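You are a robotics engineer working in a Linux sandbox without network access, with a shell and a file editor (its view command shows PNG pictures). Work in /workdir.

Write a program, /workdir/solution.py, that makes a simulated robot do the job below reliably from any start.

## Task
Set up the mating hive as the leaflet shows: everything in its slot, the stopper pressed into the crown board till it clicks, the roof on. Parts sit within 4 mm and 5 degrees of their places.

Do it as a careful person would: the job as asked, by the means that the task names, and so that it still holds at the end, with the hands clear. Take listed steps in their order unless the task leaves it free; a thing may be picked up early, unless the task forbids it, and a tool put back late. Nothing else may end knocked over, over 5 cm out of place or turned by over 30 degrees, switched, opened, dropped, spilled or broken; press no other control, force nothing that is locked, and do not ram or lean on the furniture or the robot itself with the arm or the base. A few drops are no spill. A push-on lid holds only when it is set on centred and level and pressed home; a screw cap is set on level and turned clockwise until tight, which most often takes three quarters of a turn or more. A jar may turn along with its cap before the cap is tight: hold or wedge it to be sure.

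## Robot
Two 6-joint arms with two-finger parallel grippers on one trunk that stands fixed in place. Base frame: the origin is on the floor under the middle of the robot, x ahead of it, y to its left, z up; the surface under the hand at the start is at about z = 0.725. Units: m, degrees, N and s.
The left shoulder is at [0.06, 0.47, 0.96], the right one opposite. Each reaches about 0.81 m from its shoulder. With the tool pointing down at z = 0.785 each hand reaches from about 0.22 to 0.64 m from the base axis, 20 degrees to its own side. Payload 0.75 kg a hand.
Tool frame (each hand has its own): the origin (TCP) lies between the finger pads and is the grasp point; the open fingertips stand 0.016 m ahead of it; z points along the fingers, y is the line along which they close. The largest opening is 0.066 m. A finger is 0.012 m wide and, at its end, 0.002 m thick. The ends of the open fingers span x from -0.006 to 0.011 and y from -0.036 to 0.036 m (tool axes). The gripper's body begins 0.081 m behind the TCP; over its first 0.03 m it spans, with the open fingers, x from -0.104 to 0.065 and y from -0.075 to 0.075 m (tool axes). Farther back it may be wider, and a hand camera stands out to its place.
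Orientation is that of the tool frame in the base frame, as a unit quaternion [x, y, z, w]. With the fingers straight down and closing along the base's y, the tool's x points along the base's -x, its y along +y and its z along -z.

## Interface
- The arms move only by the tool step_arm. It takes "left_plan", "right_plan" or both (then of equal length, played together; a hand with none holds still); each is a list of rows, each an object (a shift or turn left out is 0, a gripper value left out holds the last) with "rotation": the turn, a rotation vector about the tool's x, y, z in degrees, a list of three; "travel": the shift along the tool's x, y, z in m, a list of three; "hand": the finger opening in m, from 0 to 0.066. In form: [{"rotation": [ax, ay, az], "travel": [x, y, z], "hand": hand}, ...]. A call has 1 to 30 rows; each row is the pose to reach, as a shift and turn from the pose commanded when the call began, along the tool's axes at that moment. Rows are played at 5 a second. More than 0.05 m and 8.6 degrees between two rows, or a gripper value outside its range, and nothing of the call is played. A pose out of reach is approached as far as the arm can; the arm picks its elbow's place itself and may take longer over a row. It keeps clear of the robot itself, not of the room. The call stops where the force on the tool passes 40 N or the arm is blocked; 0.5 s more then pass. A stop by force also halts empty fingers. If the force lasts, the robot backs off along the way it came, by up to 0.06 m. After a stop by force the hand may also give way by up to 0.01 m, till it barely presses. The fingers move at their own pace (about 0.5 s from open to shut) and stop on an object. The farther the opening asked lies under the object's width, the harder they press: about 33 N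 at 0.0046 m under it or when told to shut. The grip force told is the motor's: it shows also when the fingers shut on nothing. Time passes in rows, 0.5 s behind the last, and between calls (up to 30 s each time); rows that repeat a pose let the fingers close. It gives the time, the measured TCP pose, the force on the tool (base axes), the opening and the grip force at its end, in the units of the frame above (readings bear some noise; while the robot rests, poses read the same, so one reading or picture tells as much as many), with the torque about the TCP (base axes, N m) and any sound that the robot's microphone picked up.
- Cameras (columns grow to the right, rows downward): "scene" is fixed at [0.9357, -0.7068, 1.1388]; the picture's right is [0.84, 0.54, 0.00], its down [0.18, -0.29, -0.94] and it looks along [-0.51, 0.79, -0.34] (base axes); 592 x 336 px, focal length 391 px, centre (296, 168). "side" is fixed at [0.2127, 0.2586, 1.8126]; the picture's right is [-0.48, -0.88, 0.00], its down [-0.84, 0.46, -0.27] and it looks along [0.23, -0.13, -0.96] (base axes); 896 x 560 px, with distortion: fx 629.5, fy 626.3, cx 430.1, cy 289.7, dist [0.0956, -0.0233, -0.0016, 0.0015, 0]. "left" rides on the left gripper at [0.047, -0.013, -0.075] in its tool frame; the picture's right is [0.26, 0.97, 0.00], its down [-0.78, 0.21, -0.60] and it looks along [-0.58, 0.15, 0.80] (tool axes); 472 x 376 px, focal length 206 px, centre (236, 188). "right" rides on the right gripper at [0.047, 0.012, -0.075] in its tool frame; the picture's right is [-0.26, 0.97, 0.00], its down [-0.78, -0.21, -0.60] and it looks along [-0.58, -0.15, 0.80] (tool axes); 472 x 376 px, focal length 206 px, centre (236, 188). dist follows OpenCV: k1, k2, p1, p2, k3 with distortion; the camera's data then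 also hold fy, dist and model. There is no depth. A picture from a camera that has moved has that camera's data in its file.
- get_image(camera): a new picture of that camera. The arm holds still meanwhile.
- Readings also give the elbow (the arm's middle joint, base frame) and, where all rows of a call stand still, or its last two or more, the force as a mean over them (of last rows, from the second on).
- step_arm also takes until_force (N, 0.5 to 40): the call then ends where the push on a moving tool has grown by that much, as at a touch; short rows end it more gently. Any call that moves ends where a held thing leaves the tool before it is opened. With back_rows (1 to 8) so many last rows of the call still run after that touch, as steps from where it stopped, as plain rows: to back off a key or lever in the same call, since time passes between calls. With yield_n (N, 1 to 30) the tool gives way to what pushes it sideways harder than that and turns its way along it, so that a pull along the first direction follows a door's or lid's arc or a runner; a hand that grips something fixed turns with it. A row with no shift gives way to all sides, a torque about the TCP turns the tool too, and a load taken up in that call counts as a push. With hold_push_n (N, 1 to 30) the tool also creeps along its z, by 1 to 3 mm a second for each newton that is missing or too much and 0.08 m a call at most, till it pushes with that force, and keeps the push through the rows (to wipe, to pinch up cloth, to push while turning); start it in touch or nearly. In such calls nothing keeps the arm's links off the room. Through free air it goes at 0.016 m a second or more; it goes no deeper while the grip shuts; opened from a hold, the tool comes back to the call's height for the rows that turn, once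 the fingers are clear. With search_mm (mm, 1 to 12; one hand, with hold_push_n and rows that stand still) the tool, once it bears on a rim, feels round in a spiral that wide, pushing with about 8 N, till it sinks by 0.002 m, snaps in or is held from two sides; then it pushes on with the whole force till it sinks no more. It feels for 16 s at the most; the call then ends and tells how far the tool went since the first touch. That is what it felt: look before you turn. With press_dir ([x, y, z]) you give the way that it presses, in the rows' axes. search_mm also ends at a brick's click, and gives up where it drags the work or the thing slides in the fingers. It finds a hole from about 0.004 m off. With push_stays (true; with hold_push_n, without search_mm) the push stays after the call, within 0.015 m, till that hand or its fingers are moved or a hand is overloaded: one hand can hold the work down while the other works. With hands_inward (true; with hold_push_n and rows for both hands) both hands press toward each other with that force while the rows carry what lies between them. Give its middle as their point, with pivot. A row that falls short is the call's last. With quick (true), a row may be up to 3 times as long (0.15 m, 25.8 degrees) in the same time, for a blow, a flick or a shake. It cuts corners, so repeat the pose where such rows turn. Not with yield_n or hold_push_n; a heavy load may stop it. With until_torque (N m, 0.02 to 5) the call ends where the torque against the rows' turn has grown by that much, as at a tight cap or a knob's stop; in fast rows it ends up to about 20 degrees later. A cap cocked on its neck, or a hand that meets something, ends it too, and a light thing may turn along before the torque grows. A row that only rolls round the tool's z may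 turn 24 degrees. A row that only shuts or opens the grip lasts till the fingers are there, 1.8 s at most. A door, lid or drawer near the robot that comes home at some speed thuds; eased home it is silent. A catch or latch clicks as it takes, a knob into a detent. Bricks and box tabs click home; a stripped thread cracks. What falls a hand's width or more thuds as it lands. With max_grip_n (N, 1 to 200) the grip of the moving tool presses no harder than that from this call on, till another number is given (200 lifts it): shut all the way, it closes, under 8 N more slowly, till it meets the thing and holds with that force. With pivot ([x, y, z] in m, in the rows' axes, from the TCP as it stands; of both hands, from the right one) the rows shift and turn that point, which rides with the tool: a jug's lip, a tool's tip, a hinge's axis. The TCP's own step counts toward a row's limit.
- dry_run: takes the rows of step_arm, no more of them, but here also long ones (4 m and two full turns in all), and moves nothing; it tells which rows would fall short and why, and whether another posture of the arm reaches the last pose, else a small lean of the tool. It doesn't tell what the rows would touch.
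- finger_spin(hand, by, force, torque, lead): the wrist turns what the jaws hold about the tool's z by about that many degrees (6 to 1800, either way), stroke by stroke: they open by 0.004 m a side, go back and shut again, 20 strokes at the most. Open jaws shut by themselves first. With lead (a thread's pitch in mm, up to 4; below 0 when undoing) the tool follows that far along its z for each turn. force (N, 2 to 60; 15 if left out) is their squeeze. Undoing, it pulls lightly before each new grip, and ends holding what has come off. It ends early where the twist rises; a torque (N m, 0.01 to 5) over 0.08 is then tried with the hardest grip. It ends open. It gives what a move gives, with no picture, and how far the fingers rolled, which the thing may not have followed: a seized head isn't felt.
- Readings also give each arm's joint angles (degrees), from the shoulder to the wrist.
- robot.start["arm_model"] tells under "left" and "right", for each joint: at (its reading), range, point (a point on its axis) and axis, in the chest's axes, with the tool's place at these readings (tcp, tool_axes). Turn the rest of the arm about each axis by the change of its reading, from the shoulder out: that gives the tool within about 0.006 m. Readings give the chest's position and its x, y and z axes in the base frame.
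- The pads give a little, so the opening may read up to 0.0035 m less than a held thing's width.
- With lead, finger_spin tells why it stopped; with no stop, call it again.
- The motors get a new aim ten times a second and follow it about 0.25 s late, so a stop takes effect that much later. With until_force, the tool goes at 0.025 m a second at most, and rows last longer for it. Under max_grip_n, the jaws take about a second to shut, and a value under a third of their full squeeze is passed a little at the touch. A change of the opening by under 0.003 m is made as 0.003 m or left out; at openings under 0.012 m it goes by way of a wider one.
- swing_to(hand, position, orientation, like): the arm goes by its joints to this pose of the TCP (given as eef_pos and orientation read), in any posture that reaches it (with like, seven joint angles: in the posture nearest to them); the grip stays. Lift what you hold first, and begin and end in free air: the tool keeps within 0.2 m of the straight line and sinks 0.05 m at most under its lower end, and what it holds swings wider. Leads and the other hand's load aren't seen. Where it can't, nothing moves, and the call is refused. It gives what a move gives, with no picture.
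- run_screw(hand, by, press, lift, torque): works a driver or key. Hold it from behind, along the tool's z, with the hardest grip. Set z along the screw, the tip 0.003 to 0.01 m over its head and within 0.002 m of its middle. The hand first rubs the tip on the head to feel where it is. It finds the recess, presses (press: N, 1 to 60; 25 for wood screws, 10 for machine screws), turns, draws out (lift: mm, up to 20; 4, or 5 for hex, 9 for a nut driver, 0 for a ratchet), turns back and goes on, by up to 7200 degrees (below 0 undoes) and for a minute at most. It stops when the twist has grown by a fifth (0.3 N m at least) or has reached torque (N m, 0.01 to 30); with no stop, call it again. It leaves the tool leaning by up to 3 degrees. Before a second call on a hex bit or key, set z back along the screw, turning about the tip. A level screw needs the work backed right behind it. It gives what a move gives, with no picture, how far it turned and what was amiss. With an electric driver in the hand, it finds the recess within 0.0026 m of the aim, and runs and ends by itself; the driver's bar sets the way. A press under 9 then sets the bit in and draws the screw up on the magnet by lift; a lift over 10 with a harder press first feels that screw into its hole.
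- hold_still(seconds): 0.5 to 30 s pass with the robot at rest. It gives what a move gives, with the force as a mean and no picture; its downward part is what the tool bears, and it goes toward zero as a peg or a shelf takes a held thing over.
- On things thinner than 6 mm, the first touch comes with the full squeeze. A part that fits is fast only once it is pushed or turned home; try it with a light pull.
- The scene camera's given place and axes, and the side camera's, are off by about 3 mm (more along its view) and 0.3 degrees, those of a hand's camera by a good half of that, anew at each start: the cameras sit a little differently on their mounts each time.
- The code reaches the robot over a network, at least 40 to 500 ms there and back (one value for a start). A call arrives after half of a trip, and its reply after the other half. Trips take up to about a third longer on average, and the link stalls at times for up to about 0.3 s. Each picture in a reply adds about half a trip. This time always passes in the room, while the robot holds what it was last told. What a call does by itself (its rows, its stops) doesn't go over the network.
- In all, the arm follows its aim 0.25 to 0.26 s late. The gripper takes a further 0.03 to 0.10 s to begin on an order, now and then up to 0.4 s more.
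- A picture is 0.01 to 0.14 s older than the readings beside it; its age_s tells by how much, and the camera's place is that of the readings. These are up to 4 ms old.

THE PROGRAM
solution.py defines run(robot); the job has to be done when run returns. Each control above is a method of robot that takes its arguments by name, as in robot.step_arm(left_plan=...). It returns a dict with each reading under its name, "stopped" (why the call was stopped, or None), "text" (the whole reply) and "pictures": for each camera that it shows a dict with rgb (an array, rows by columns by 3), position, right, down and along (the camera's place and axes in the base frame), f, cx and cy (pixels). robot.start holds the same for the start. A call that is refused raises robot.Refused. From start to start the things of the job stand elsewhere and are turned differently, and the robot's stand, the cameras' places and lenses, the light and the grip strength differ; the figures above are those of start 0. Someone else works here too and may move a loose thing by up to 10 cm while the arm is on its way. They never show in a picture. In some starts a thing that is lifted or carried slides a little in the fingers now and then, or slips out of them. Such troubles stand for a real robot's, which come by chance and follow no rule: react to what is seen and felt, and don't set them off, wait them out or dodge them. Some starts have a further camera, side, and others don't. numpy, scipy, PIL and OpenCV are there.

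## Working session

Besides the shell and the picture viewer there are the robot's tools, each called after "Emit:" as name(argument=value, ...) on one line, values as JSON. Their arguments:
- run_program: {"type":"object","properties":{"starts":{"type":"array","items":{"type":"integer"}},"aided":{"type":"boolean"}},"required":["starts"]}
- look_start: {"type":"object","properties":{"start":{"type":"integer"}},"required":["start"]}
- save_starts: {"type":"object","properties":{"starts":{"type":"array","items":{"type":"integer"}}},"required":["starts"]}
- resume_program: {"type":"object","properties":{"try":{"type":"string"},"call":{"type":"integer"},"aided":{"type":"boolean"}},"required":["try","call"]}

Start 0 reads:
clock: 0.0
left_eef_pos: [0.2673, 0.1099, 1.0724]
left_orientation: [0.002, 1.0, 0.007, -0.004]
left_ft_force: [0.5, 0.0, -0.2]
left_moment: [0.04, -0.01, 0.02]
left_width: 0.066
left_grasp_force: 0.0
left_joint angles: [60.1, 12.0, 0.0, 72.1, 0.0, 96.9, 59.8]
left_elbow: [0.12, 0.366, 1.2411]
right_eef_pos: [0.3362, -0.1068, 1.0483]
right_orientation: [-0.002, 1.0, -0.007, -0.005]
right_ft_force: [-0.8, 0.2, -0.3]
right_moment: [-0.01, 0.01, -0.02]
right_width: 0.066
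right_grasp_force: 0.0
right_joint angles: [52.7, 20.5, 0.0, 64.1, 0.0, 96.3, 52.4]
right_elbow: [0.157, -0.342, 1.2199]
chest position: [-0.0001, 0.0, 0.9597]
chest axes: [[1.0, -0.0002, 0.0], [0.0002, 1.0, 0.0], [0.0, 0.0, 1.0]]
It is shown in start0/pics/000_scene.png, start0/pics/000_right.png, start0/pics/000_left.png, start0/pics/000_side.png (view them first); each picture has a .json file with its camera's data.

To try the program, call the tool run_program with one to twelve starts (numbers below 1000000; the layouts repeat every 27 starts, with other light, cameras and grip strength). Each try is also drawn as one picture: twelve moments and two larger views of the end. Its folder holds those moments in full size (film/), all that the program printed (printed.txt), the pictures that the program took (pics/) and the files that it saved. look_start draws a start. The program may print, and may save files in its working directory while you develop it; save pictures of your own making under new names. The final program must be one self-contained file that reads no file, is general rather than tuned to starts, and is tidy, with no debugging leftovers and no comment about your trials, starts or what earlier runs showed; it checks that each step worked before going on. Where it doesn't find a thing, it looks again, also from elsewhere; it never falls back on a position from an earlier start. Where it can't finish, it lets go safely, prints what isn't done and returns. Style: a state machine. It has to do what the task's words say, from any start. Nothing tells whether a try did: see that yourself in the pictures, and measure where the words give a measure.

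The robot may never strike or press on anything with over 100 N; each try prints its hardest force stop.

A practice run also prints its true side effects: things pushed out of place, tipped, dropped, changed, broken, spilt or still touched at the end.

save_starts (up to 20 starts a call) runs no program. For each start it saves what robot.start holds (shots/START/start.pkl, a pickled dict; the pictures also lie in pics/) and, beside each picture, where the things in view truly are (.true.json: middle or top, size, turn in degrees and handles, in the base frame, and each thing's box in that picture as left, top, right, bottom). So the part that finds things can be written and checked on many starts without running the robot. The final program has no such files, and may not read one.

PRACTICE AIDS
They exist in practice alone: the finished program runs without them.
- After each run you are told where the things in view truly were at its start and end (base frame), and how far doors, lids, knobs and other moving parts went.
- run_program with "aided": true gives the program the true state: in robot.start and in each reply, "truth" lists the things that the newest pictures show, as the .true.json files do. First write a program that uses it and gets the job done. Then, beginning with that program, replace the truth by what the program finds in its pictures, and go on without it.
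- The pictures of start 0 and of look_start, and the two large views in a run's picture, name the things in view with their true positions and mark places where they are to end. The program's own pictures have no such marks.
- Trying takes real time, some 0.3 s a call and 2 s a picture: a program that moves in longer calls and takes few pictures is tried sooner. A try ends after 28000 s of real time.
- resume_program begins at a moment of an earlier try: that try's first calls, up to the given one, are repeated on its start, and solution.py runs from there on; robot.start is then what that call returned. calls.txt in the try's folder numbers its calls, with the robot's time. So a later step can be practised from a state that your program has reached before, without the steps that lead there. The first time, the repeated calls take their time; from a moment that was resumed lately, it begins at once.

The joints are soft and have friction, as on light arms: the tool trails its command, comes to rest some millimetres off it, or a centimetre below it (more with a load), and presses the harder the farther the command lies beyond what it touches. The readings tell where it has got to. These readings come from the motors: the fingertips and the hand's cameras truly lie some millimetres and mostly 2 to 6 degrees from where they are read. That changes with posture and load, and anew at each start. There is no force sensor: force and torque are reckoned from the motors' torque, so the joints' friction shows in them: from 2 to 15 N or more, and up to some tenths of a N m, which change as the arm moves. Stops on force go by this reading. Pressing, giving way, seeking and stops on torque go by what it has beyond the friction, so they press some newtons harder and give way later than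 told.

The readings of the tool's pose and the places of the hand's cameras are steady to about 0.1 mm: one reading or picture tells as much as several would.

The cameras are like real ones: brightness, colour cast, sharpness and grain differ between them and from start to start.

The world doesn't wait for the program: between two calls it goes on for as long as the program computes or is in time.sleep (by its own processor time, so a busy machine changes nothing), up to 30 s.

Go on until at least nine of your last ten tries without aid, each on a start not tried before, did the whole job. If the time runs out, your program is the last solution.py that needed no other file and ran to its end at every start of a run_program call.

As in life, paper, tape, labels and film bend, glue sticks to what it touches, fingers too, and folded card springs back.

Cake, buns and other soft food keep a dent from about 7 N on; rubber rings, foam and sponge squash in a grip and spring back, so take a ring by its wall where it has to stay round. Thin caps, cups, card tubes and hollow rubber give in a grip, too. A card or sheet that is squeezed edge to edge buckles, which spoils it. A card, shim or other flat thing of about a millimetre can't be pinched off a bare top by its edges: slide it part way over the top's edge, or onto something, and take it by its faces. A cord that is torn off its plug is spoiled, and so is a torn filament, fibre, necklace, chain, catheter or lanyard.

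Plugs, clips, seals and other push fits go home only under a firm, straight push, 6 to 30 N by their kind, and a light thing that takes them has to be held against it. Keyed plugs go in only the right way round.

```bash
cd /workdir; ls -laR . | head -50; nproc; free -g; python3 -c "import cv2, numpy, scipy; print(cv2.__version__, numpy.__version__, scipy.__version__)"; python3 --version; pip list 2>/dev/null
```

```text
.:
total 16
drwxr-xr-x  4 agent agent 4096 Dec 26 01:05 .
drwxr-xr-x 22 root  root  4096 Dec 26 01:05 ..
drwxr-xr-x  2 agent agent 4096 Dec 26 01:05 pics
drwxr-xr-x  3 agent agent 4096 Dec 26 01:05 start0

./pics:
total 8
drwxr-xr-x 2 agent agent 4096 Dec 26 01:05 .
drwxr-xr-x 4 agent agent 4096 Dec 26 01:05 ..

./start0:
total 12
drwxr-xr-x 3 agent agent 4096 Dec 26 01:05 .
drwxr-xr-x 4 agent agent 4096 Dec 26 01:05 ..
drwxr-xr-x 2 agent agent 4096 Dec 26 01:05 pics

./start0/pics:
total 1544
drwxr-xr-x 2 agent agent   4096 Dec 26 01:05 .
drwxr-xr-x 3 agent agent   4096 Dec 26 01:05 ..
-rw-r--r-- 1 agent agent    197 Jan  1  1970 000_left.json
-rw-r--r-- 1 agent agent 260976 Jan  1  1970 000_left.png
-rw-r--r-- 1 agent agent    199 Jan  1  1970 000_right.json
-rw-r--r-- 1 agent agent 301479 Jan  1  1970 000_right.png
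-rw-r--r-- 1 agent agent    197 Jan  1  1970 000_scene.json
-rw-r--r-- 1 agent agent 330764 Jan  1  1970 000_scene.png
-rw-r--r-- 1 agent agent    277 Jan  1  1970 000_side.json
-rw-r--r-- 1 agent agent 656999 Jan  1  1970 000_side.png
2
               total        used        free      shared  buff/cache   available
Mem:               3           0           3           0           0           3
Swap:              0           0           0
4.12.0 2.3.5 1.16.1
Python 3.13.15
```

View /workdir/start0/pics/000_scene.png

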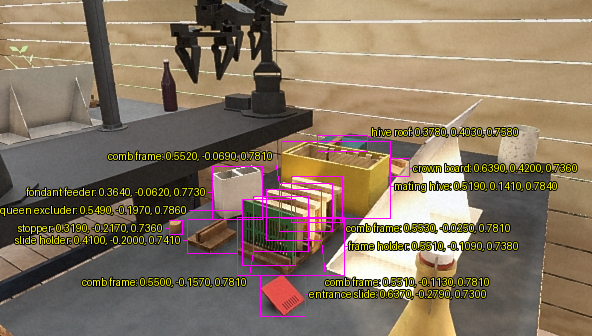

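View /workdir/start0/pics/000_side.png

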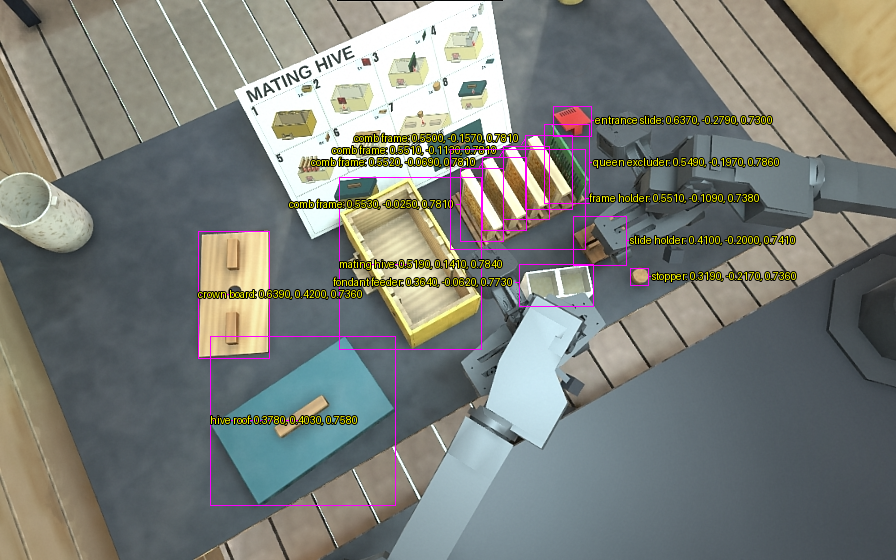

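View /workdir/start0/pics/000_left.png

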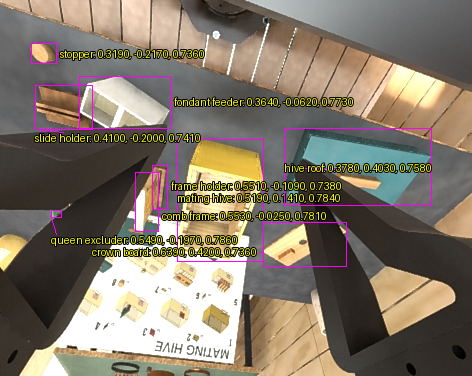

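View /workdir/start0/pics/000_right.png

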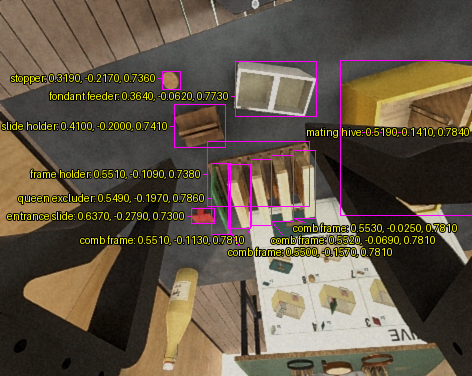

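Emit:
save_starts(starts=[0,1,2,3,4,5,6,7,8,9,10,11,12,13,14,15,16,17,18,19])

```text
shots/0: start.pkl, pics/000_scene.true.json, pics/000_right.true.json, pics/000_left.true.json, pics/000_side.true.json
shots/1: start.pkl, pics/000_scene.true.json, pics/000_right.true.json, pics/000_left.true.json, pics/000_side.true.json
shots/2: start.pkl, pics/000_scene.true.json, pics/000_right.true.json, pics/000_left.true.json, pics/000_side.true.json
shots/3: start.pkl, pics/000_scene.true.json, pics/000_right.true.json, pics/000_left.true.json, pics/000_side.true.json
shots/4: start.pkl, pics/000_scene.true.json, pics/000_right.true.json, pics/000_left.true.json, pics/000_side.true.json
shots/5: start.pkl, pics/000_scene.true.json, pics/000_right.true.json, pics/000_left.true.json, pics/000_side.true.json
shots/6: start.pkl, pics/000_scene.true.json, pics/000_right.true.json, pics/000_left.true.json, pics/000_side.true.json
shots/7: start.pkl, pics/000_scene.true.json, pics/000_right.true.json, pics/000_left.true.json, pics/000_side.true.json
shots/8: start.pkl, pics/000_scene.true.json, pics/000_right.true.json, pics/000_left.true.json, pics/000_side.true.json
shots/9: start.pkl, pics/000_scene.true.json, pics/000_right.true.json, pics/000_left.true.json, pics/000_side.true.json
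shots/10: start.pkl, pics/000_scene.true.json, pics/000_right.true.json, pics/000_left.true.json, pics/000_side.true.json
shots/11: start.pkl, pics/000_scene.true.json, pics/000_right.true.json, pics/000_left.true.json, pics/000_side.true.json
shots/12: start.pkl, pics/000_scene.true.json, pics/000_right.true.json, pics/000_left.true.json, pics/000_side.true.json
shots/13: start.pkl, pics/000_scene.true.json, pics/000_right.true.json, pics/000_left.true.json, pics/000_side.true.json
shots/14: start.pkl, pics/000_scene.true.json, pics/000_right.true.json, pics/000_left.true.json, pics/000_side.true.json
shots/15: start.pkl, pics/000_scene.true.json, pics/000_right.true.json, pics/000_left.true.json, pics/000_side.true.json
shots/16: start.pkl, pics/000_scene.true.json, pics/000_right.true.json, pics/000_left.true.json, pics/000_side.true.json
shots/17: start.pkl, pics/000_scene.true.json, pics/000_right.true.json, pics/000_left.true.json, pics/000_side.true.json
shots/18: start.pkl, pics/000_scene.true.json, pics/000_right.true.json, pics/000_left.true.json, pics/000_side.true.json
shots/19: start.pkl, pics/000_scene.true.json, pics/000_right.true.json, pics/000_left.true.json, pics/000_side.true.json
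```

```bash
cd /workdir; cat start0/pics/*.json; ls -R shots | head -40
```

```text
{"position": [0.2213, 0.0976, 1.1481], "right": [-0.2518, 0.9677, 0.0161], "down": [0.7815, 0.1935, 0.5933], "along": [0.5709, 0.162, -0.8049], "f": 205.7, "cx": 236.0, "cy": 188.0, "age_s": 0.022}{"position": [0.2893, -0.0928, 1.1231], "right": [0.252, 0.9675, -0.0149], "down": [0.7825, -0.1948, 0.5914], "along": [0.5693, -0.1607, -0.8062], "f": 205.7, "cx": 236.0, "cy": 188.0, "age_s": 0.03}{"position": [0.9357, -0.7068, 1.1388], "right": [0.8413, 0.5405, 0.0], "down": [0.1846, -0.2873, -0.9399], "along": [-0.508, 0.7908, -0.3415], "f": 391.2, "cx": 296.0, "cy": 168.0, "age_s": 0.093}{"position": [0.2127, 0.2586, 1.8126], "right": [-0.4824, -0.8759, 0.0], "down": [-0.8441, 0.4649, -0.2671], "along": [0.234, -0.1289, -0.9637], "f": 629.5, "cx": 430.1, "cy": 289.7, "fy": 626.3, "dist": [0.0956, -0.0233, -0.0016, 0.0015, 0], "model": "radial", "age_s": 0.074}shots:
0
1
10
11
12
13
14
15
16
17
18
19
2
3
4
5
6
7
8
9

shots/0:
pics
start.pkl

shots/0/pics:
000_left.json
000_left.png
000_left.true.json
000_right.json
000_right.png
000_right.true.json
000_scene.json
000_scene.png
000_scene.true.json
000_side.json
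000_side.png
000_side.true.json
```

```bash
cd /workdir; cat shots/0/pics/000_side.true.json; echo; python3 -c "
import pickle,pprint
d=pickle.load(open('shots/0/start.pkl','rb'))
for k,v in d.items():
    if k=='pictures':
        for c,p in v.items(): print(c,{a:(b if a!='rgb' else b.shape) for a,b in p.items()})
    else: print(k); pprint.pprint(v,width=200)
"
```

```text
{"time_s": 0.0, "things": [{"name": "mating hive", "centre": [0.519, 0.141, 0.784], "size": [0.238, 0.154, 0.118], "yaw": -179.0, "tilt": 0, "foot_top_z": [0.725, 0.843], "box": [339, 177, 481, 349]}, {"name": "fondant feeder", "centre": [0.364, -0.062, 0.773], "size": [0.049, 0.102, 0.097], "yaw": 159.0, "tilt": 0, "foot_top_z": [0.725, 0.822], "box": [519, 264, 593, 306]}, {"name": "comb frame", "centre": [0.553, -0.025, 0.781], "size": [0.018, 0.118, 0.088], "yaw": -91.0, "tilt": 0, "foot_top_z": [0.737, 0.825], "box": [460, 168, 503, 241]}, {"name": "comb frame", "centre": [0.552, -0.069, 0.781], "size": [0.018, 0.118, 0.088], "yaw": -91.0, "tilt": 0, "foot_top_z": [0.737, 0.825], "box": [482, 157, 526, 230]}, {"name": "comb frame", "centre": [0.551, -0.113, 0.781], "size": [0.018, 0.118, 0.088], "yaw": -91.0, "tilt": 0, "foot_top_z": [0.737, 0.825], "box": [503, 146, 549, 219]}, {"name": "comb frame", "centre": [0.55, -0.157, 0.781], "size": [0.018, 0.118, 0.088], "yaw": -91.0, "tilt": 0, "foot_top_z": [0.737, 0.825], "box": [525, 135, 572, 209]}, {"name": "queen excluder", "centre": [0.549, -0.197, 0.786], "size": [0.004, 0.118, 0.098], "yaw": -91.0, "tilt": 2, "foot_top_z": [0.737, 0.835], "box": [544, 124, 589, 203]}, {"name": "entrance slide", "centre": [0.637, -0.279, 0.73], "size": [0.05, 0.022, 0.056], "yaw": -98.0, "tilt": 64, "foot_top_z": [0.708, 0.753], "box": [553, 106, 591, 136]},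 {"name": "crown board", "centre": [0.639, 0.42, 0.736], "size": [0.224, 0.118, 0.023], "yaw": 155.0, "tilt": 0, "foot_top_z": [0.725, 0.748], "box": [198, 231, 269, 358]}, {"name": "hive roof", "centre": [0.378, 0.403, 0.758], "size": [0.254, 0.148, 0.066], "yaw": -84.0, "tilt": 0, "foot_top_z": [0.725, 0.791], "box": [210, 336, 395, 505]}, {"name": "stopper", "centre": [0.319, -0.217, 0.736], "size": [0.027, 0.027, 0.022], "yaw": 32.0, "tilt": 0, "foot_top_z": [0.725, 0.747], "box": [630, 268, 648, 285]}, {"name": "slide holder", "centre": [0.41, -0.2, 0.741], "size": [0.065, 0.08, 0.032], "yaw": 0.0, "tilt": 0, "foot_top_z": [0.725, 0.757], "box": [573, 216, 626, 265]}, {"name": "frame holder", "centre": [0.551, -0.109, 0.738], "size": [0.214, 0.12, 0.026], "yaw": -91.0, "tilt": 0, "foot_top_z": [0.725, 0.751], "box": [450, 149, 585, 249]}]}
stopped
None
text
('clock: 0.0\n'
 'left_eef_pos: [0.2673, 0.1099, 1.0724]\n'
 'left_orientation: [0.002, 1.0, 0.007, -0.004]\n'
 'left_ft_force: [0.5, 0.0, -0.2]\n'
 'left_moment: [0.04, -0.01, 0.02]\n'
 'left_width: 0.066\n'
 'left_grasp_force: 0.0\n'
 'left_joint angles: [60.1, 12.0, 0.0, 72.1, 0.0, 96.9, 59.8]\n'
 'left_elbow: [0.12, 0.366, 1.2411]\n'
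 'right_eef_pos: [0.3362, -0.1068, 1.0483]\n'
 'right_orientation: [-0.002, 1.0, -0.007, -0.005]\n'
 'right_ft_force: [-0.8, 0.2, -0.3]\n'
 'right_moment: [-0.01, 0.01, -0.02]\n'
 'right_width: 0.066\n'
 'right_grasp_force: 0.0\n'
 'right_joint angles: [52.7, 20.5, 0.0, 64.1, 0.0, 96.3, 52.4]\n'
 'right_elbow: [0.157, -0.342, 1.2199]\n'
 'chest position: [-0.0001, 0.0, 0.9597]\n'
 'chest axes: [[1.0, -0.0002, 0.0], [0.0002, 1.0, 0.0], [0.0, 0.0, 1.0]]')
clock
0.0
left_eef_pos
[0.2673, 0.1099, 1.0724]
left_orientation
[0.002, 1.0, 0.007, -0.004]
left_ft_force
[0.5, 0.0, -0.2]
left_moment
[0.04, -0.01, 0.02]
left_width
0.066
left_grasp_force
0.0
left_joint angles
[60.1, 12.0, 0.0, 72.1, 0.0, 96.9, 59.8]
left_elbow
[0.12, 0.366, 1.2411]
right_eef_pos
[0.3362, -0.1068, 1.0483]
right_orientation
[-0.002, 1.0, -0.007, -0.005]
right_ft_force
[-0.8, 0.2, -0.3]
right_moment
[-0.01, 0.01, -0.02]
right_width
0.066
right_grasp_force
0.0
right_joint angles
[52.7, 20.5, 0.0, 64.1, 0.0, 96.3, 52.4]
right_elbow
[0.157, -0.342, 1.2199]
chest position
[-0.0001, 0.0, 0.9597]
chest axes
[[1.0, -0.0002, 0.0], [0.0002, 1.0, 0.0], [0.0, 0.0, 1.0]]
scene {'position': array([ 0.9357, -0.7068,  1.1388]), 'right': array([0.8413, 0.5405, 0.    ]), 'down': array([ 0.1846, -0.2873, -0.9399]), 'along': array([-0.508 ,  0.7908, -0.3415]), 'f': 391.2, 'cx': 296.0, 'cy': 168.0, 'age_s': 0.093, 'rgb': (336, 592, 3)}
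right {'position': array([ 0.2893, -0.0928,  1.1231]), 'right': array([ 0.252 ,  0.9675, -0.0149]), 'down': array([ 0.7825, -0.1948,  0.5914]), 'along': array([ 0.5693, -0.1607, -0.8062]), 'f': 205.7, 'cx': 236.0, 'cy': 188.0, 'age_s': 0.03, 'rgb': (376, 472, 3)}
left {'position': array([0.2213, 0.0976, 1.1481]), 'right': array([-0.2518,  0.9677,  0.0161]), 'down': array([0.7815, 0.1935, 0.5933]), 'along': array([ 0.5709,  0.162 , -0.8049]), 'f': 205.7, 'cx': 236.0, 'cy': 188.0, 'age_s': 0.022, 'rgb': (376, 472, 3)}
side {'position': array([0.2127, 0.2586, 1.8126]), 'right': array([-0.4824, -0.8759,  0.    ]), 'down': array([-0.8441,  0.4649, -0.2671]), 'along': array([ 0.234 , -0.1289, -0.9637]), 'f': 629.5, 'cx': 430.1, 'cy': 289.7, 'fy': 626.3, 'dist': array([ 0.0956, -0.0233, -0.0016,  0.0015,  0.    ]), 'model': 'radial', 'age_s': 0.074, 'rgb': (560, 896, 3)}
arm_model
{'left': {'at': [60.05, 11.95, 0.0, 72.13, 0.04, 96.89, 59.82],
          'axis': [[0.0, 0.0, -1.0], [0.8665, 0.4992, 0.0], [0.0, 0.0, 0.0], [0.8665, 0.4992, 0.0], [-0.4966, 0.8618, -0.1031], [0.8665, 0.4992, -0.0007], [0.009, -0.0143, 0.9999]],
          'point': [[0.06, 0.47, -0.048], [0.06, 0.47, 0.0], [0.06, 0.47, 0.0], [0.1201, 0.3657, 0.2812], [0.2194, 0.1933, 0.3018], [0.2691, 0.1071, 0.3121], [0.2681, 0.1086, 0.2074]],
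          'range': [[-175.0, 175.0], [-104.0, 70.0], [0.0, 0.0], [2.0, 178.0], [-175.0, 175.0], [-105.0, 126.0], [-175.0, 175.0]],
          'slides': [False, False, False, False, False, False, False],
          'tcp': [0.2673, 0.11, 0.1124],
          'tool_axes': [[-1.0, 0.0033, 0.0083], [0.0034, 0.9999, 0.0142], [-0.0082, 0.0143, -0.9999]]},
 'right': {'at': [52.74, 20.53, 0.0, 64.12, 0.02, 96.33, 52.44],
           'axis': [[0.0, 0.0, 1.0], [-0.7959, 0.6054, 0.0], [0.0, 0.0, 0.0], [-0.7959, 0.6054, 0.0], [0.6028, 0.7924, 0.0932], [-0.7959, 0.6054, 0.0004], [-0.0107, -0.0134, -0.9999]],
           'point': [[0.06, -0.47, -0.0481], [0.06, -0.47, 0.0], [0.06, -0.47, 0.0], [0.1575, -0.3419, 0.2601], [0.278, -0.1834, 0.2787], [0.3383, -0.1041, 0.288], [0.3372, -0.1055, 0.1833]],
           'range': [[-175.0, 175.0], [-104.0, 70.0], [0.0, 0.0], [2.0, 178.0], [-175.0, 175.0], [-105.0, 126.0], [-175.0, 175.0]],
           'slides': [False, False, False, False, False, False, False],
           'tcp': [0.3363, -0.1068, 0.0883],
           'tool_axes': [[-0.9999, -0.0044, 0.0099], [-0.0045, 0.9999, -0.0134], [-0.0099, -0.0134, -0.9999]]}}
```

Emit:
save_starts(starts=[20,21,22,23,24,25,26,27,28,29,30,31,32,33,34,35,36,37,38,39])

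```text
shots/20: start.pkl, pics/000_scene.true.json, pics/000_right.true.json, pics/000_left.true.json, pics/000_side.true.json
shots/21: start.pkl, pics/000_scene.true.json, pics/000_right.true.json, pics/000_left.true.json, pics/000_side.true.json
shots/22: start.pkl, pics/000_scene.true.json, pics/000_right.true.json, pics/000_left.true.json, pics/000_side.true.json
shots/23: start.pkl, pics/000_scene.true.json, pics/000_right.true.json, pics/000_left.true.json, pics/000_side.true.json
shots/24: start.pkl, pics/000_scene.true.json, pics/000_right.true.json, pics/000_left.true.json, pics/000_side.true.json
shots/25: start.pkl, pics/000_scene.true.json, pics/000_right.true.json, pics/000_left.true.json, pics/000_side.true.json
shots/26: start.pkl, pics/000_scene.true.json, pics/000_right.true.json, pics/000_left.true.json, pics/000_side.true.json
shots/27: start.pkl, pics/000_scene.true.json, pics/000_right.true.json, pics/000_left.true.json, pics/000_side.true.json
shots/28: start.pkl, pics/000_scene.true.json, pics/000_right.true.json, pics/000_left.true.json, pics/000_side.true.json
shots/29: start.pkl, pics/000_scene.true.json, pics/000_right.true.json, pics/000_left.true.json, pics/000_side.true.json
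shots/30: start.pkl, pics/000_scene.true.json, pics/000_right.true.json, pics/000_left.true.json, pics/000_side.true.json
shots/31: start.pkl, pics/000_scene.true.json, pics/000_right.true.json, pics/000_left.true.json, pics/000_side.true.json
shots/32: start.pkl, pics/000_scene.true.json, pics/000_right.true.json, pics/000_left.true.json, pics/000_side.true.json
shots/33: start.pkl, pics/000_scene.true.json, pics/000_right.true.json, pics/000_left.true.json, pics/000_side.true.json
shots/34: start.pkl, pics/000_scene.true.json, pics/000_right.true.json, pics/000_left.true.json, pics/000_side.true.json
shots/35: start.pkl, pics/000_scene.true.json, pics/000_right.true.json, pics/000_left.true.json, pics/000_side.true.json
shots/36: start.pkl, pics/000_scene.true.json, pics/000_right.true.json, pics/000_left.true.json, pics/000_side.true.json
shots/37: start.pkl, pics/000_scene.true.json, pics/000_right.true.json, pics/000_left.true.json, pics/000_side.true.json
shots/38: start.pkl, pics/000_scene.true.json, pics/000_right.true.json, pics/000_left.true.json, pics/000_side.true.json
shots/39: start.pkl, pics/000_scene.true.json, pics/000_right.true.json, pics/000_left.true.json, pics/000_side.true.json
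```

```bash
cd /workdir; mkdir -p dev v; cat > dev/common.py <<'E'
import pickle, json, glob, os, numpy as np, cv2
def start(s): return pickle.load(open(f'/workdir/shots/{s}/start.pkl','rb'))
def truth(s):
    out={}
    for c in ['side','scene','left','right']:
        f=f'/workdir/shots/{s}/pics/000_{c}.true.json'
        if not os.path.exists(f): continue
        for t in json.load(open(f))['things']:
            out[(t['name'],tuple(t['centre']))]=t
    return list(out.values())
def save(name,rgb): cv2.imwrite('/workdir/v/'+name,cv2.cvtColor(np.ascontiguousarray(rgb),cv2.COLOR_RGB2BGR))
def load(p): return cv2.cvtColor(cv2.imread(p),cv2.COLOR_BGR2RGB)
def sheet(ims,cols):
    h=max(i.shape[0] for i in ims); w=max(i.shape[1] for i in ims)
    rows=(len(ims)+cols-1)//cols
    S=np.zeros((rows*h,cols*w,3),np.uint8)
    for k,i in enumerate(ims):
        S[k//cols*h:k//cols*h+i.shape[0],k%cols*w:k%cols*w+i.shape[1]]=i
    return S
def zoom(im,x0,y0,x1,y1,k): return cv2.resize(im[y0:y1,x0:x1],None,fx=k,fy=k,interpolation=cv2.INTER_CUBIC)
E
cd dev; python3 -c "
from common import *
d=start(0)
save('a.png',zoom(d['pictures']['side']['rgb'],220,0,660,360,3.5))
for s in range(27):
    print('==',s,list(start(s)['pictures']))
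    print('; '.join('%s %.3f %.3f %.3f y%d t%d'%(t['name'].split()[0][:5]+t['name'].split()[-1][:3],*t['centre'],t['yaw'],t['tilt']) for t in sorted(truth(s),key=lambda t:t['name'])))
"
```

```text
== 0 ['scene', 'right', 'left', 'side']
combfra 0.553 -0.025 0.781 y-91 t0; combfra 0.552 -0.069 0.781 y-91 t0; combfra 0.551 -0.113 0.781 y-91 t0; combfra 0.550 -0.157 0.781 y-91 t0; crownboa 0.639 0.420 0.736 y155 t0; entrasli 0.637 -0.279 0.730 y-98 t64; fondafee 0.364 -0.062 0.773 y159 t0; framehol 0.551 -0.109 0.738 y-91 t0; hiveroo 0.378 0.403 0.758 y-84 t0; matinhiv 0.519 0.141 0.784 y-179 t0; queenexc 0.549 -0.197 0.786 y-91 t2; slidehol 0.410 -0.200 0.741 y0 t0; stoppsto 0.319 -0.217 0.736 y32 t0
== 1 ['scene', 'right', 'left', 'side']
combfra 0.557 -0.185 0.781 y-92 t0; combfra 0.556 -0.229 0.781 y-92 t0; combfra 0.554 -0.273 0.781 y-92 t0; combfra 0.553 -0.317 0.781 y-92 t0; crownboa 0.596 0.306 0.736 y-83 t0; entrasli 0.309 -0.163 0.730 y89 t64; fondafee 0.350 -0.070 0.773 y0 t0; framehol 0.554 -0.269 0.738 y-92 t0; hiveroo 0.406 0.291 0.758 y-104 t0; matinhiv 0.547 -0.004 0.784 y111 t0; queenexc 0.551 -0.357 0.786 y-92 t2; slidehol 0.354 -0.212 0.741 y1 t0; stoppsto 0.380 -0.391 0.736 y-84 t0
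== 2 ['scene', 'right', 'left', 'side']
combfra 0.472 -0.036 0.781 y-91 t0; combfra 0.472 -0.080 0.781 y-91 t0; combfra 0.471 -0.124 0.781 y-91 t0; combfra 0.470 -0.168 0.781 y-91 t0; crownboa 0.491 0.477 0.736 y93 t0; entrasli 0.295 -0.013 0.730 y-178 t64; fondafee 0.312 0.093 0.773 y165 t0; framehol 0.471 -0.120 0.738 y-91 t0; hiveroo 0.287 0.417 0.758 y-80 t0; matinhiv 0.464 0.133 0.784 y-85 t0; queenexc 0.469 -0.208 0.786 y-91 t2; slidehol 0.310 -0.150 0.741 y0 t0; stoppsto 0.313 -0.240 0.736 y-75 t0
== 3 ['scene', 'right', 'left', 'side']
combfra 0.497 -0.077 0.781 y-76 t0; combfra 0.507 -0.119 0.781 y-76 t0; combfra 0.518 -0.162 0.781 y-76 t0; combfra 0.529 -0.205 0.781 y-76 t0; crownboa 0.541 0.426 0.736 y-120 t0; entrasli 0.326 -0.215 0.755 y87 t35; fondafee 0.363 -0.045 0.773 y-100 t0; framehol 0.517 -0.158 0.738 y-76 t0; hiveroo 0.333 0.417 0.758 y-89 t0; matinhiv 0.402 0.096 0.784 y-3 t0; queenexc 0.538 -0.243 0.786 y-76 t2; slidehol 0.337 -0.243 0.741 y11 t0; stoppsto 0.559 -0.340 0.736 y-19 t0
== 4 ['scene', 'right', 'left', 'side']
combfra 0.468 -0.153 0.781 y-102 t0; combfra 0.459 -0.196 0.781 y-102 t0; combfra 0.449 -0.239 0.781 y-102 t0; combfra 0.440 -0.282 0.781 y-102 t0; crownboa 0.551 0.346 0.736 y-61 t0; entrasli 0.236 -0.269 0.734 y172 t81; fondafee 0.261 -0.139 0.773 y-81 t0; framehol 0.450 -0.234 0.738 y-102 t0; hiveroo 0.320 0.356 0.758 y84 t0; leafllea 0.681 -0.043 0.858 y-87 t0; matinhiv 0.390 0.046 0.784 y-74 t0; queenexc 0.431 -0.321 0.786 y-102 t2; slidehol 0.268 -0.293 0.741 y-22 t0; stoppsto 0.428 -0.425 0.736 y171 t0
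== 5 ['scene', 'right', 'left', 'side']
combfra 0.579 -0.156 0.781 y-94 t0; combfra 0.575 -0.200 0.781 y-94 t0; combfra 0.572 -0.244 0.781 y-94 t0; combfra 0.569 -0.288 0.781 y-94 t0; crownboa 0.617 0.420 0.736 y-80 t0; entrasli 0.617 -0.029 0.730 y-148 t64; fondafee 0.431 -0.129 0.773 y-94 t0; framehol 0.573 -0.239 0.738 y-94 t0; hiveroo 0.398 0.332 0.758 y-95 t0; matinhiv 0.501 0.044 0.784 y-90 t0; queenexc 0.566 -0.328 0.786 y-94 t2; slidehol 0.410 -0.250 0.741 y0 t0; stoppsto 0.455 -0.366 0.736 y-75 t0
== 6 ['scene', 'right', 'left', 'side']
combfra 0.477 -0.127 0.781 y-93 t0; combfra 0.475 -0.171 0.781 y-93 t0; combfra 0.473 -0.215 0.781 y-93 t0; combfra 0.471 -0.259 0.781 y-93 t0; crownboa 0.524 0.316 0.736 y-90 t0; entrasli 0.268 -0.355 0.730 y151 t64; fondafee 0.248 -0.155 0.773 y-87 t0; framehol 0.473 -0.210 0.738 y-93 t0; hiveroo 0.308 0.359 0.758 y-80 t0; matinhiv 0.354 0.055 0.784 y28 t0; queenexc 0.469 -0.299 0.786 y-93 t2; slidehol 0.310 -0.250 0.741 y0 t0; stoppsto 0.524 -0.397 0.736 y123 t0
== 7 ['scene', 'right', 'left', 'side']
combfra 0.441 -0.148 0.781 y-76 t0; combfra 0.451 -0.191 0.781 y-76 t0; combfra 0.462 -0.234 0.781 y-76 t0; combfra 0.473 -0.276 0.781 y-76 t0; crownboa 0.502 0.337 0.736 y-86 t0; entrasli 0.392 -0.393 0.730 y13 t64; fondafee 0.278 -0.131 0.773 y-116 t0; framehol 0.461 -0.229 0.738 y-76 t0; hiveroo 0.336 0.306 0.758 y-90 t0; leafllea 0.712 0.114 0.858 y-83 t0; matinhiv 0.401 0.020 0.784 y174 t0; queenexc 0.482 -0.315 0.786 y-76 t2; slidehol 0.310 -0.250 0.741 y0 t0; stoppsto 0.632 -0.207 0.736 y-119 t0
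== 8 ['scene', 'right', 'left', 'side']
combfra 0.435 -0.038 0.781 y-94 t0; combfra 0.432 -0.082 0.781 y-94 t0; combfra 0.429 -0.126 0.781 y-94 t0; combfra 0.426 -0.170 0.781 y-94 t0; crownboa 0.459 0.429 0.736 y82 t0; entrasli 0.258 -0.318 0.730 y-104 t64; fondafee 0.265 -0.043 0.773 y-74 t0; framehol 0.430 -0.121 0.738 y-94 t0; hiveroo 0.281 0.457 0.758 y-84 t0; matinhiv 0.374 0.144 0.784 y-161 t0; queenexc 0.424 -0.210 0.786 y-94 t2; slidehol 0.310 -0.150 0.741 y0 t0; stoppsto 0.421 -0.330 0.736 y58 t0
== 9 ['scene', 'right', 'left', 'side']
combfra 0.555 -0.129 0.781 y-87 t0; combfra 0.557 -0.173 0.781 y-87 t0; combfra 0.559 -0.216 0.781 y-87 t0; combfra 0.561 -0.260 0.781 y-87 t0; crownboa 0.561 0.456 0.736 y89 t0; entrasli 0.350 0.061 0.730 y42 t64; fondafee 0.382 -0.081 0.773 y68 t0; hiveroo 0.354 0.393 0.758 y-88 t0; matinhiv 0.470 0.098 0.784 y-89 t0; queenexc 0.562 -0.300 0.786 y-87 t2; stoppsto 0.309 -0.317 0.736 y-58 t0
== 10 ['scene', 'right', 'left', 'side']
combfra 0.499 -0.150 0.781 y-84 t0; combfra 0.504 -0.194 0.781 y-84 t0; combfra 0.509 -0.237 0.781 y-84 t0; combfra 0.513 -0.281 0.781 y-84 t0; crownboa 0.560 0.361 0.736 y-98 t0; entrasli 0.582 -0.059 0.730 y-115 t64; fondafee 0.313 -0.149 0.773 y-84 t0; framehol 0.508 -0.233 0.738 y-84 t0; hiveroo 0.354 0.367 0.758 y-73 t0; matinhiv 0.378 0.063 0.784 y86 t0; queenexc 0.518 -0.321 0.786 y-84 t2; slidehol 0.360 -0.250 0.741 y0 t0; stoppsto 0.644 -0.315 0.736 y108 t0
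== 11 ['scene', 'right', 'left', 'side']
combfra 0.539 -0.181 0.781 y-84 t0; combfra 0.543 -0.225 0.781 y-84 t0; combfra 0.548 -0.269 0.781 y-84 t0; combfra 0.552 -0.312 0.781 y-84 t0; crownboa 0.604 0.334 0.736 y101 t0; entrasli 0.635 -0.033 0.730 y-70 t64; fondafee 0.363 -0.374 0.773 y156 t0; framehol 0.547 -0.264 0.738 y-84 t0; hiveroo 0.415 0.323 0.758 y-95 t0; matinhiv 0.448 0.038 0.784 y-107 t0; queenexc 0.556 -0.352 0.786 y-84 t2; slidehol 0.410 -0.250 0.741 y0 t0; stoppsto 0.329 -0.191 0.736 y101 t0
== 12 ['scene', 'right', 'left', 'side']
combfra 0.537 -0.113 0.781 y-77 t0; combfra 0.547 -0.156 0.781 y-77 t0; combfra 0.557 -0.198 0.781 y-77 t0; combfra 0.566 -0.241 0.781 y-77 t0; crownboa 0.585 0.377 0.736 y-93 t0; entrasli 0.409 -0.374 0.730 y-124 t64; fondafee 0.385 -0.108 0.773 y-101 t0; framehol 0.556 -0.194 0.738 y-77 t0; hiveroo 0.402 0.403 0.758 y85 t0; matinhiv 0.531 0.070 0.784 y8 t0; queenexc 0.575 -0.280 0.786 y-77 t2; slidehol 0.410 -0.200 0.741 y0 t0; stoppsto 0.412 -0.315 0.736 y-140 t0
== 13 ['scene', 'right', 'left', 'side']
combfra 0.470 -0.102 0.781 y-90 t0; combfra 0.470 -0.146 0.781 y-90 t0; combfra 0.470 -0.190 0.781 y-90 t0; combfra 0.469 -0.234 0.781 y-90 t0; crownboa 0.511 0.344 0.736 y85 t0; entrasli 0.264 -0.214 0.730 y179 t64; fondafee 0.403 -0.394 0.773 y-62 t0; framehol 0.470 -0.185 0.738 y-90 t0; hiveroo 0.308 0.407 0.758 y75 t0; leafllea 0.726 -0.016 0.858 y-92 t0; matinhiv 0.356 0.075 0.784 y-93 t0; queenexc 0.469 -0.274 0.786 y-90 t2; slidehol 0.220 -0.167 0.741 y0 t0; stoppsto 0.572 -0.131 0.736 y23 t0
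== 14 ['scene', 'right', 'left', 'side']
combfra 0.559 -0.246 0.781 y-92 t0; combfra 0.558 -0.290 0.781 y-92 t0; combfra 0.557 -0.334 0.781 y-92 t0; combfra 0.556 -0.378 0.781 y-92 t0; crownboa 0.646 0.278 0.736 y60 t0; entrasli 0.302 -0.327 0.746 y-32 t111; fondafee 0.311 -0.113 0.773 y150 t0; framehol 0.557 -0.329 0.738 y-92 t0; hiveroo 0.358 0.273 0.758 y-84 t0; matinhiv 0.471 -0.036 0.784 y-88 t0; queenexc 0.555 -0.418 0.786 y-92 t2; slidehol 0.290 -0.280 0.741 y33 t0; stoppsto 0.401 -0.425 0.736 y124 t0
== 15 ['scene', 'right', 'left', 'side']
combfra 0.502 -0.155 0.781 y-81 t0; combfra 0.509 -0.198 0.781 y-81 t0; combfra 0.516 -0.242 0.781 y-81 t0; combfra 0.522 -0.285 0.781 y-81 t0; crownboa 0.558 0.292 0.736 y-105 t0; entrasli 0.310 -0.453 0.730 y10 t64; fondafee 0.358 -0.140 0.773 y-39 t0; framehol 0.515 -0.237 0.738 y-81 t0; hiveroo 0.343 0.313 0.758 y-104 t0; leafllea 0.754 -0.106 0.858 y-84 t0; matinhiv 0.462 0.028 0.784 y178 t0; queenexc 0.529 -0.325 0.786 y-81 t2; slidehol 0.360 -0.300 0.741 y0 t0; stoppsto 0.532 -0.384 0.736 y77 t0
== 16 ['scene', 'right', 'left', 'side']
combfra 0.463 -0.033 0.781 y-80 t0; combfra 0.471 -0.076 0.781 y-80 t0; combfra 0.479 -0.120 0.781 y-80 t0; combfra 0.487 -0.163 0.781 y-80 t0; crownboa 0.496 0.462 0.736 y-106 t0; entrasli 0.262 -0.074 0.730 y-147 t64; fondafee 0.305 0.083 0.773 y170 t0; framehol 0.478 -0.115 0.738 y-80 t0; hiveroo 0.305 0.460 0.758 y-86 t0; matinhiv 0.454 0.155 0.784 y-82 t0; queenexc 0.494 -0.202 0.786 y-80 t2; slidehol 0.310 -0.150 0.741 y0 t0; stoppsto 0.294 -0.263 0.736 y27 t0
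== 17 ['scene', 'right', 'left', 'side']
combfra 0.498 -0.195 0.781 y-102 t0; combfra 0.489 -0.238 0.781 y-102 t0; combfra 0.479 -0.281 0.781 y-102 t0; combfra 0.470 -0.324 0.781 y-102 t0; crownboa 0.465 0.207 0.736 y-104 t0; entrasli 0.440 -0.433 0.730 y-130 t64; fondafee 0.261 -0.201 0.773 y-96 t0; framehol 0.480 -0.277 0.738 y-102 t0; hiveroo 0.276 0.276 0.758 y-92 t0; leafllea 0.724 -0.014 0.858 y-89 t0; matinhiv 0.373 -0.035 0.784 y-170 t0; queenexc 0.462 -0.363 0.786 y-102 t2; slidehol 0.310 -0.300 0.741 y0 t0; stoppsto 0.232 -0.380 0.736 y-12 t0
== 18 ['scene', 'right', 'left', 'side']
combfra 0.453 -0.109 0.781 y-85 t0; combfra 0.457 -0.153 0.781 y-85 t0; combfra 0.461 -0.197 0.781 y-85 t0; combfra 0.465 -0.241 0.781 y-85 t0; crownboa 0.586 0.379 0.736 y23 t0; entrasli 0.300 -0.115 0.730 y23 t64; fondafee 0.494 -0.401 0.773 y46 t0; framehol 0.461 -0.192 0.738 y-85 t0; hiveroo 0.289 0.396 0.758 y-81 t0; leafllea 0.706 0.040 0.858 y-101 t0; matinhiv 0.338 0.108 0.784 y-150 t0; queenexc 0.468 -0.280 0.786 y-85 t2; slidehol 0.310 -0.200 0.741 y0 t0; stoppsto 0.613 -0.248 0.736 y-134 t0
== 19 ['scene', 'right', 'left', 'side']
combfra 0.504 -0.181 0.781 y-93 t0; combfra 0.502 -0.225 0.781 y-93 t0; combfra 0.500 -0.269 0.781 y-93 t0; combfra 0.498 -0.313 0.781 y-93 t0; crownboa 0.464 0.268 0.736 y-92 t0; entrasli 0.514 -0.420 0.730 y157 t64; fondafee 0.337 -0.197 0.773 y-84 t0; framehol 0.500 -0.265 0.738 y-93 t0; hiveroo 0.294 0.303 0.758 y-97 t0; matinhiv 0.389 0.005 0.784 y-13 t0; queenexc 0.496 -0.353 0.786 y-93 t2; slidehol 0.310 -0.300 0.741 y0 t0; stoppsto 0.327 -0.472 0.736 y-54 t0
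== 20 ['scene', 'right', 'left', 'side']
combfra 0.481 -0.134 0.781 y-92 t0; combfra 0.479 -0.178 0.781 y-92 t0; combfra 0.478 -0.222 0.781 y-92 t0; combfra 0.476 -0.266 0.781 y-92 t0; crownboa 0.559 0.479 0.736 y5 t0; entrasli 0.266 -0.303 0.730 y43 t64; fondafee 0.280 -0.083 0.773 y108 t0; framehol 0.478 -0.218 0.738 y-92 t0; hiveroo 0.316 0.405 0.758 y-90 t0; leafllea 0.730 0.069 0.858 y-77 t0; matinhiv 0.401 0.111 0.784 y-88 t0; queenexc 0.474 -0.306 0.786 y-92 t2; slidehol 0.310 -0.200 0.741 y0 t0; stoppsto 0.393 -0.431 0.736 y89 t0
== 21 ['scene', 'right', 'left', 'side']
combfra 0.492 -0.232 0.781 y-109 t0; combfra 0.478 -0.274 0.781 y-109 t0; combfra 0.464 -0.316 0.781 y-109 t0; combfra 0.450 -0.357 0.781 y-109 t0; crownboa 0.555 0.378 0.736 y-146 t0; entrasli 0.276 -0.117 0.730 y-103 t64; fondafee 0.294 -0.208 0.773 y-99 t0; framehol 0.465 -0.311 0.738 y-109 t0; hiveroo 0.312 0.284 0.758 y-94 t0; leafllea 0.715 -0.076 0.858 y-85 t0; matinhiv 0.450 -0.002 0.784 y57 t0; queenexc 0.437 -0.395 0.786 y-109 t2; slidehol 0.310 -0.300 0.741 y0 t0; stoppsto 0.323 -0.387 0.736 y-96 t0
== 22 ['scene', 'right', 'left', 'side']
combfra 0.586 -0.097 0.781 y-94 t0; combfra 0.583 -0.141 0.781 y-94 t0; combfra 0.580 -0.185 0.781 y-94 t0; combfra 0.578 -0.229 0.781 y-94 t0; crownboa 0.620 0.407 0.736 y-100 t0; entrasli 0.543 -0.348 0.730 y-59 t64; fondafee 0.386 -0.111 0.773 y-98 t0; framehol 0.581 -0.180 0.738 y-94 t0; hiveroo 0.415 0.429 0.758 y-101 t0; matinhiv 0.482 0.089 0.784 y36 t0; queenexc 0.575 -0.269 0.786 y-94 t2; slidehol 0.410 -0.200 0.741 y0 t0; stoppsto 0.474 -0.384 0.736 y26 t0
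== 23 ['scene', 'right', 'left', 'side']
combfra 0.439 -0.185 0.781 y-90 t0; combfra 0.440 -0.229 0.781 y-90 t0; combfra 0.440 -0.273 0.781 y-90 t0; combfra 0.440 -0.317 0.781 y-90 t0; crownboa 0.494 0.310 0.736 y-85 t0; entrasli 0.281 -0.430 0.730 y148 t64; fondafee 0.231 -0.092 0.773 y-163 t0; framehol 0.440 -0.269 0.738 y-90 t0; hiveroo 0.302 0.283 0.758 y-78 t0; matinhiv 0.412 -0.015 0.784 y-98 t0; queenexc 0.440 -0.357 0.786 y-90 t2; slidehol 0.310 -0.300 0.741 y0 t0; stoppsto 0.471 -0.411 0.736 y-160 t0
== 24 ['scene', 'right', 'left', 'side']
combfra 0.479 -0.279 0.781 y-90 t0; combfra 0.479 -0.323 0.781 y-90 t0; combfra 0.479 -0.367 0.781 y-90 t0; combfra 0.480 -0.411 0.781 y-90 t0; crownboa 0.524 0.258 0.736 y-93 t0; entrasli 0.297 -0.505 0.730 y-92 t64; fondafee 0.367 -0.223 0.773 y-12 t0; framehol 0.479 -0.363 0.738 y-90 t0; hiveroo 0.301 0.276 0.758 y-100 t0; leafllea 0.725 -0.096 0.858 y-86 t0; matinhiv 0.427 0.010 0.784 y0 t0; queenexc 0.480 -0.451 0.786 y-90 t2; slidehol 0.310 -0.350 0.741 y0 t0; stoppsto 0.460 -0.190 0.736 y144 t0
== 25 ['scene', 'right', 'left', 'side']
combfra 0.490 -0.119 0.781 y-87 t0; combfra 0.492 -0.163 0.781 y-87 t0; combfra 0.495 -0.207 0.781 y-87 t0; combfra 0.498 -0.251 0.781 y-87 t0; crownboa 0.468 0.314 0.736 y92 t0; entrasli 0.402 -0.399 0.730 y126 t64; fondafee 0.250 -0.125 0.773 y-103 t0; framehol 0.495 -0.202 0.738 y-87 t0; hiveroo 0.293 0.258 0.758 y89 t0; leafllea 0.701 0.178 0.858 y-75 t0; matinhiv 0.399 0.020 0.784 y-174 t0; queenexc 0.500 -0.290 0.786 y-87 t2; slidehol 0.310 -0.250 0.741 y0 t0; stoppsto 0.284 -0.342 0.736 y-33 t0
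== 26 ['scene', 'right', 'left', 'side']
combfra 0.523 -0.186 0.781 y-88 t0; combfra 0.525 -0.230 0.781 y-88 t0; combfra 0.526 -0.274 0.781 y-88 t0; combfra 0.528 -0.318 0.781 y-88 t0; crownboa 0.639 0.326 0.736 y92 t0; entrasli 0.584 -0.415 0.730 y133 t64; fondafee 0.312 0.008 0.773 y-32 t0; framehol 0.526 -0.270 0.738 y-88 t0; hiveroo 0.328 0.301 0.758 y-87 t0; matinhiv 0.496 -0.024 0.784 y88 t0; queenexc 0.529 -0.358 0.786 y-88 t2; slidehol 0.360 -0.300 0.741 y0 t0; stoppsto 0.384 -0.426 0.736 y75 t0
```

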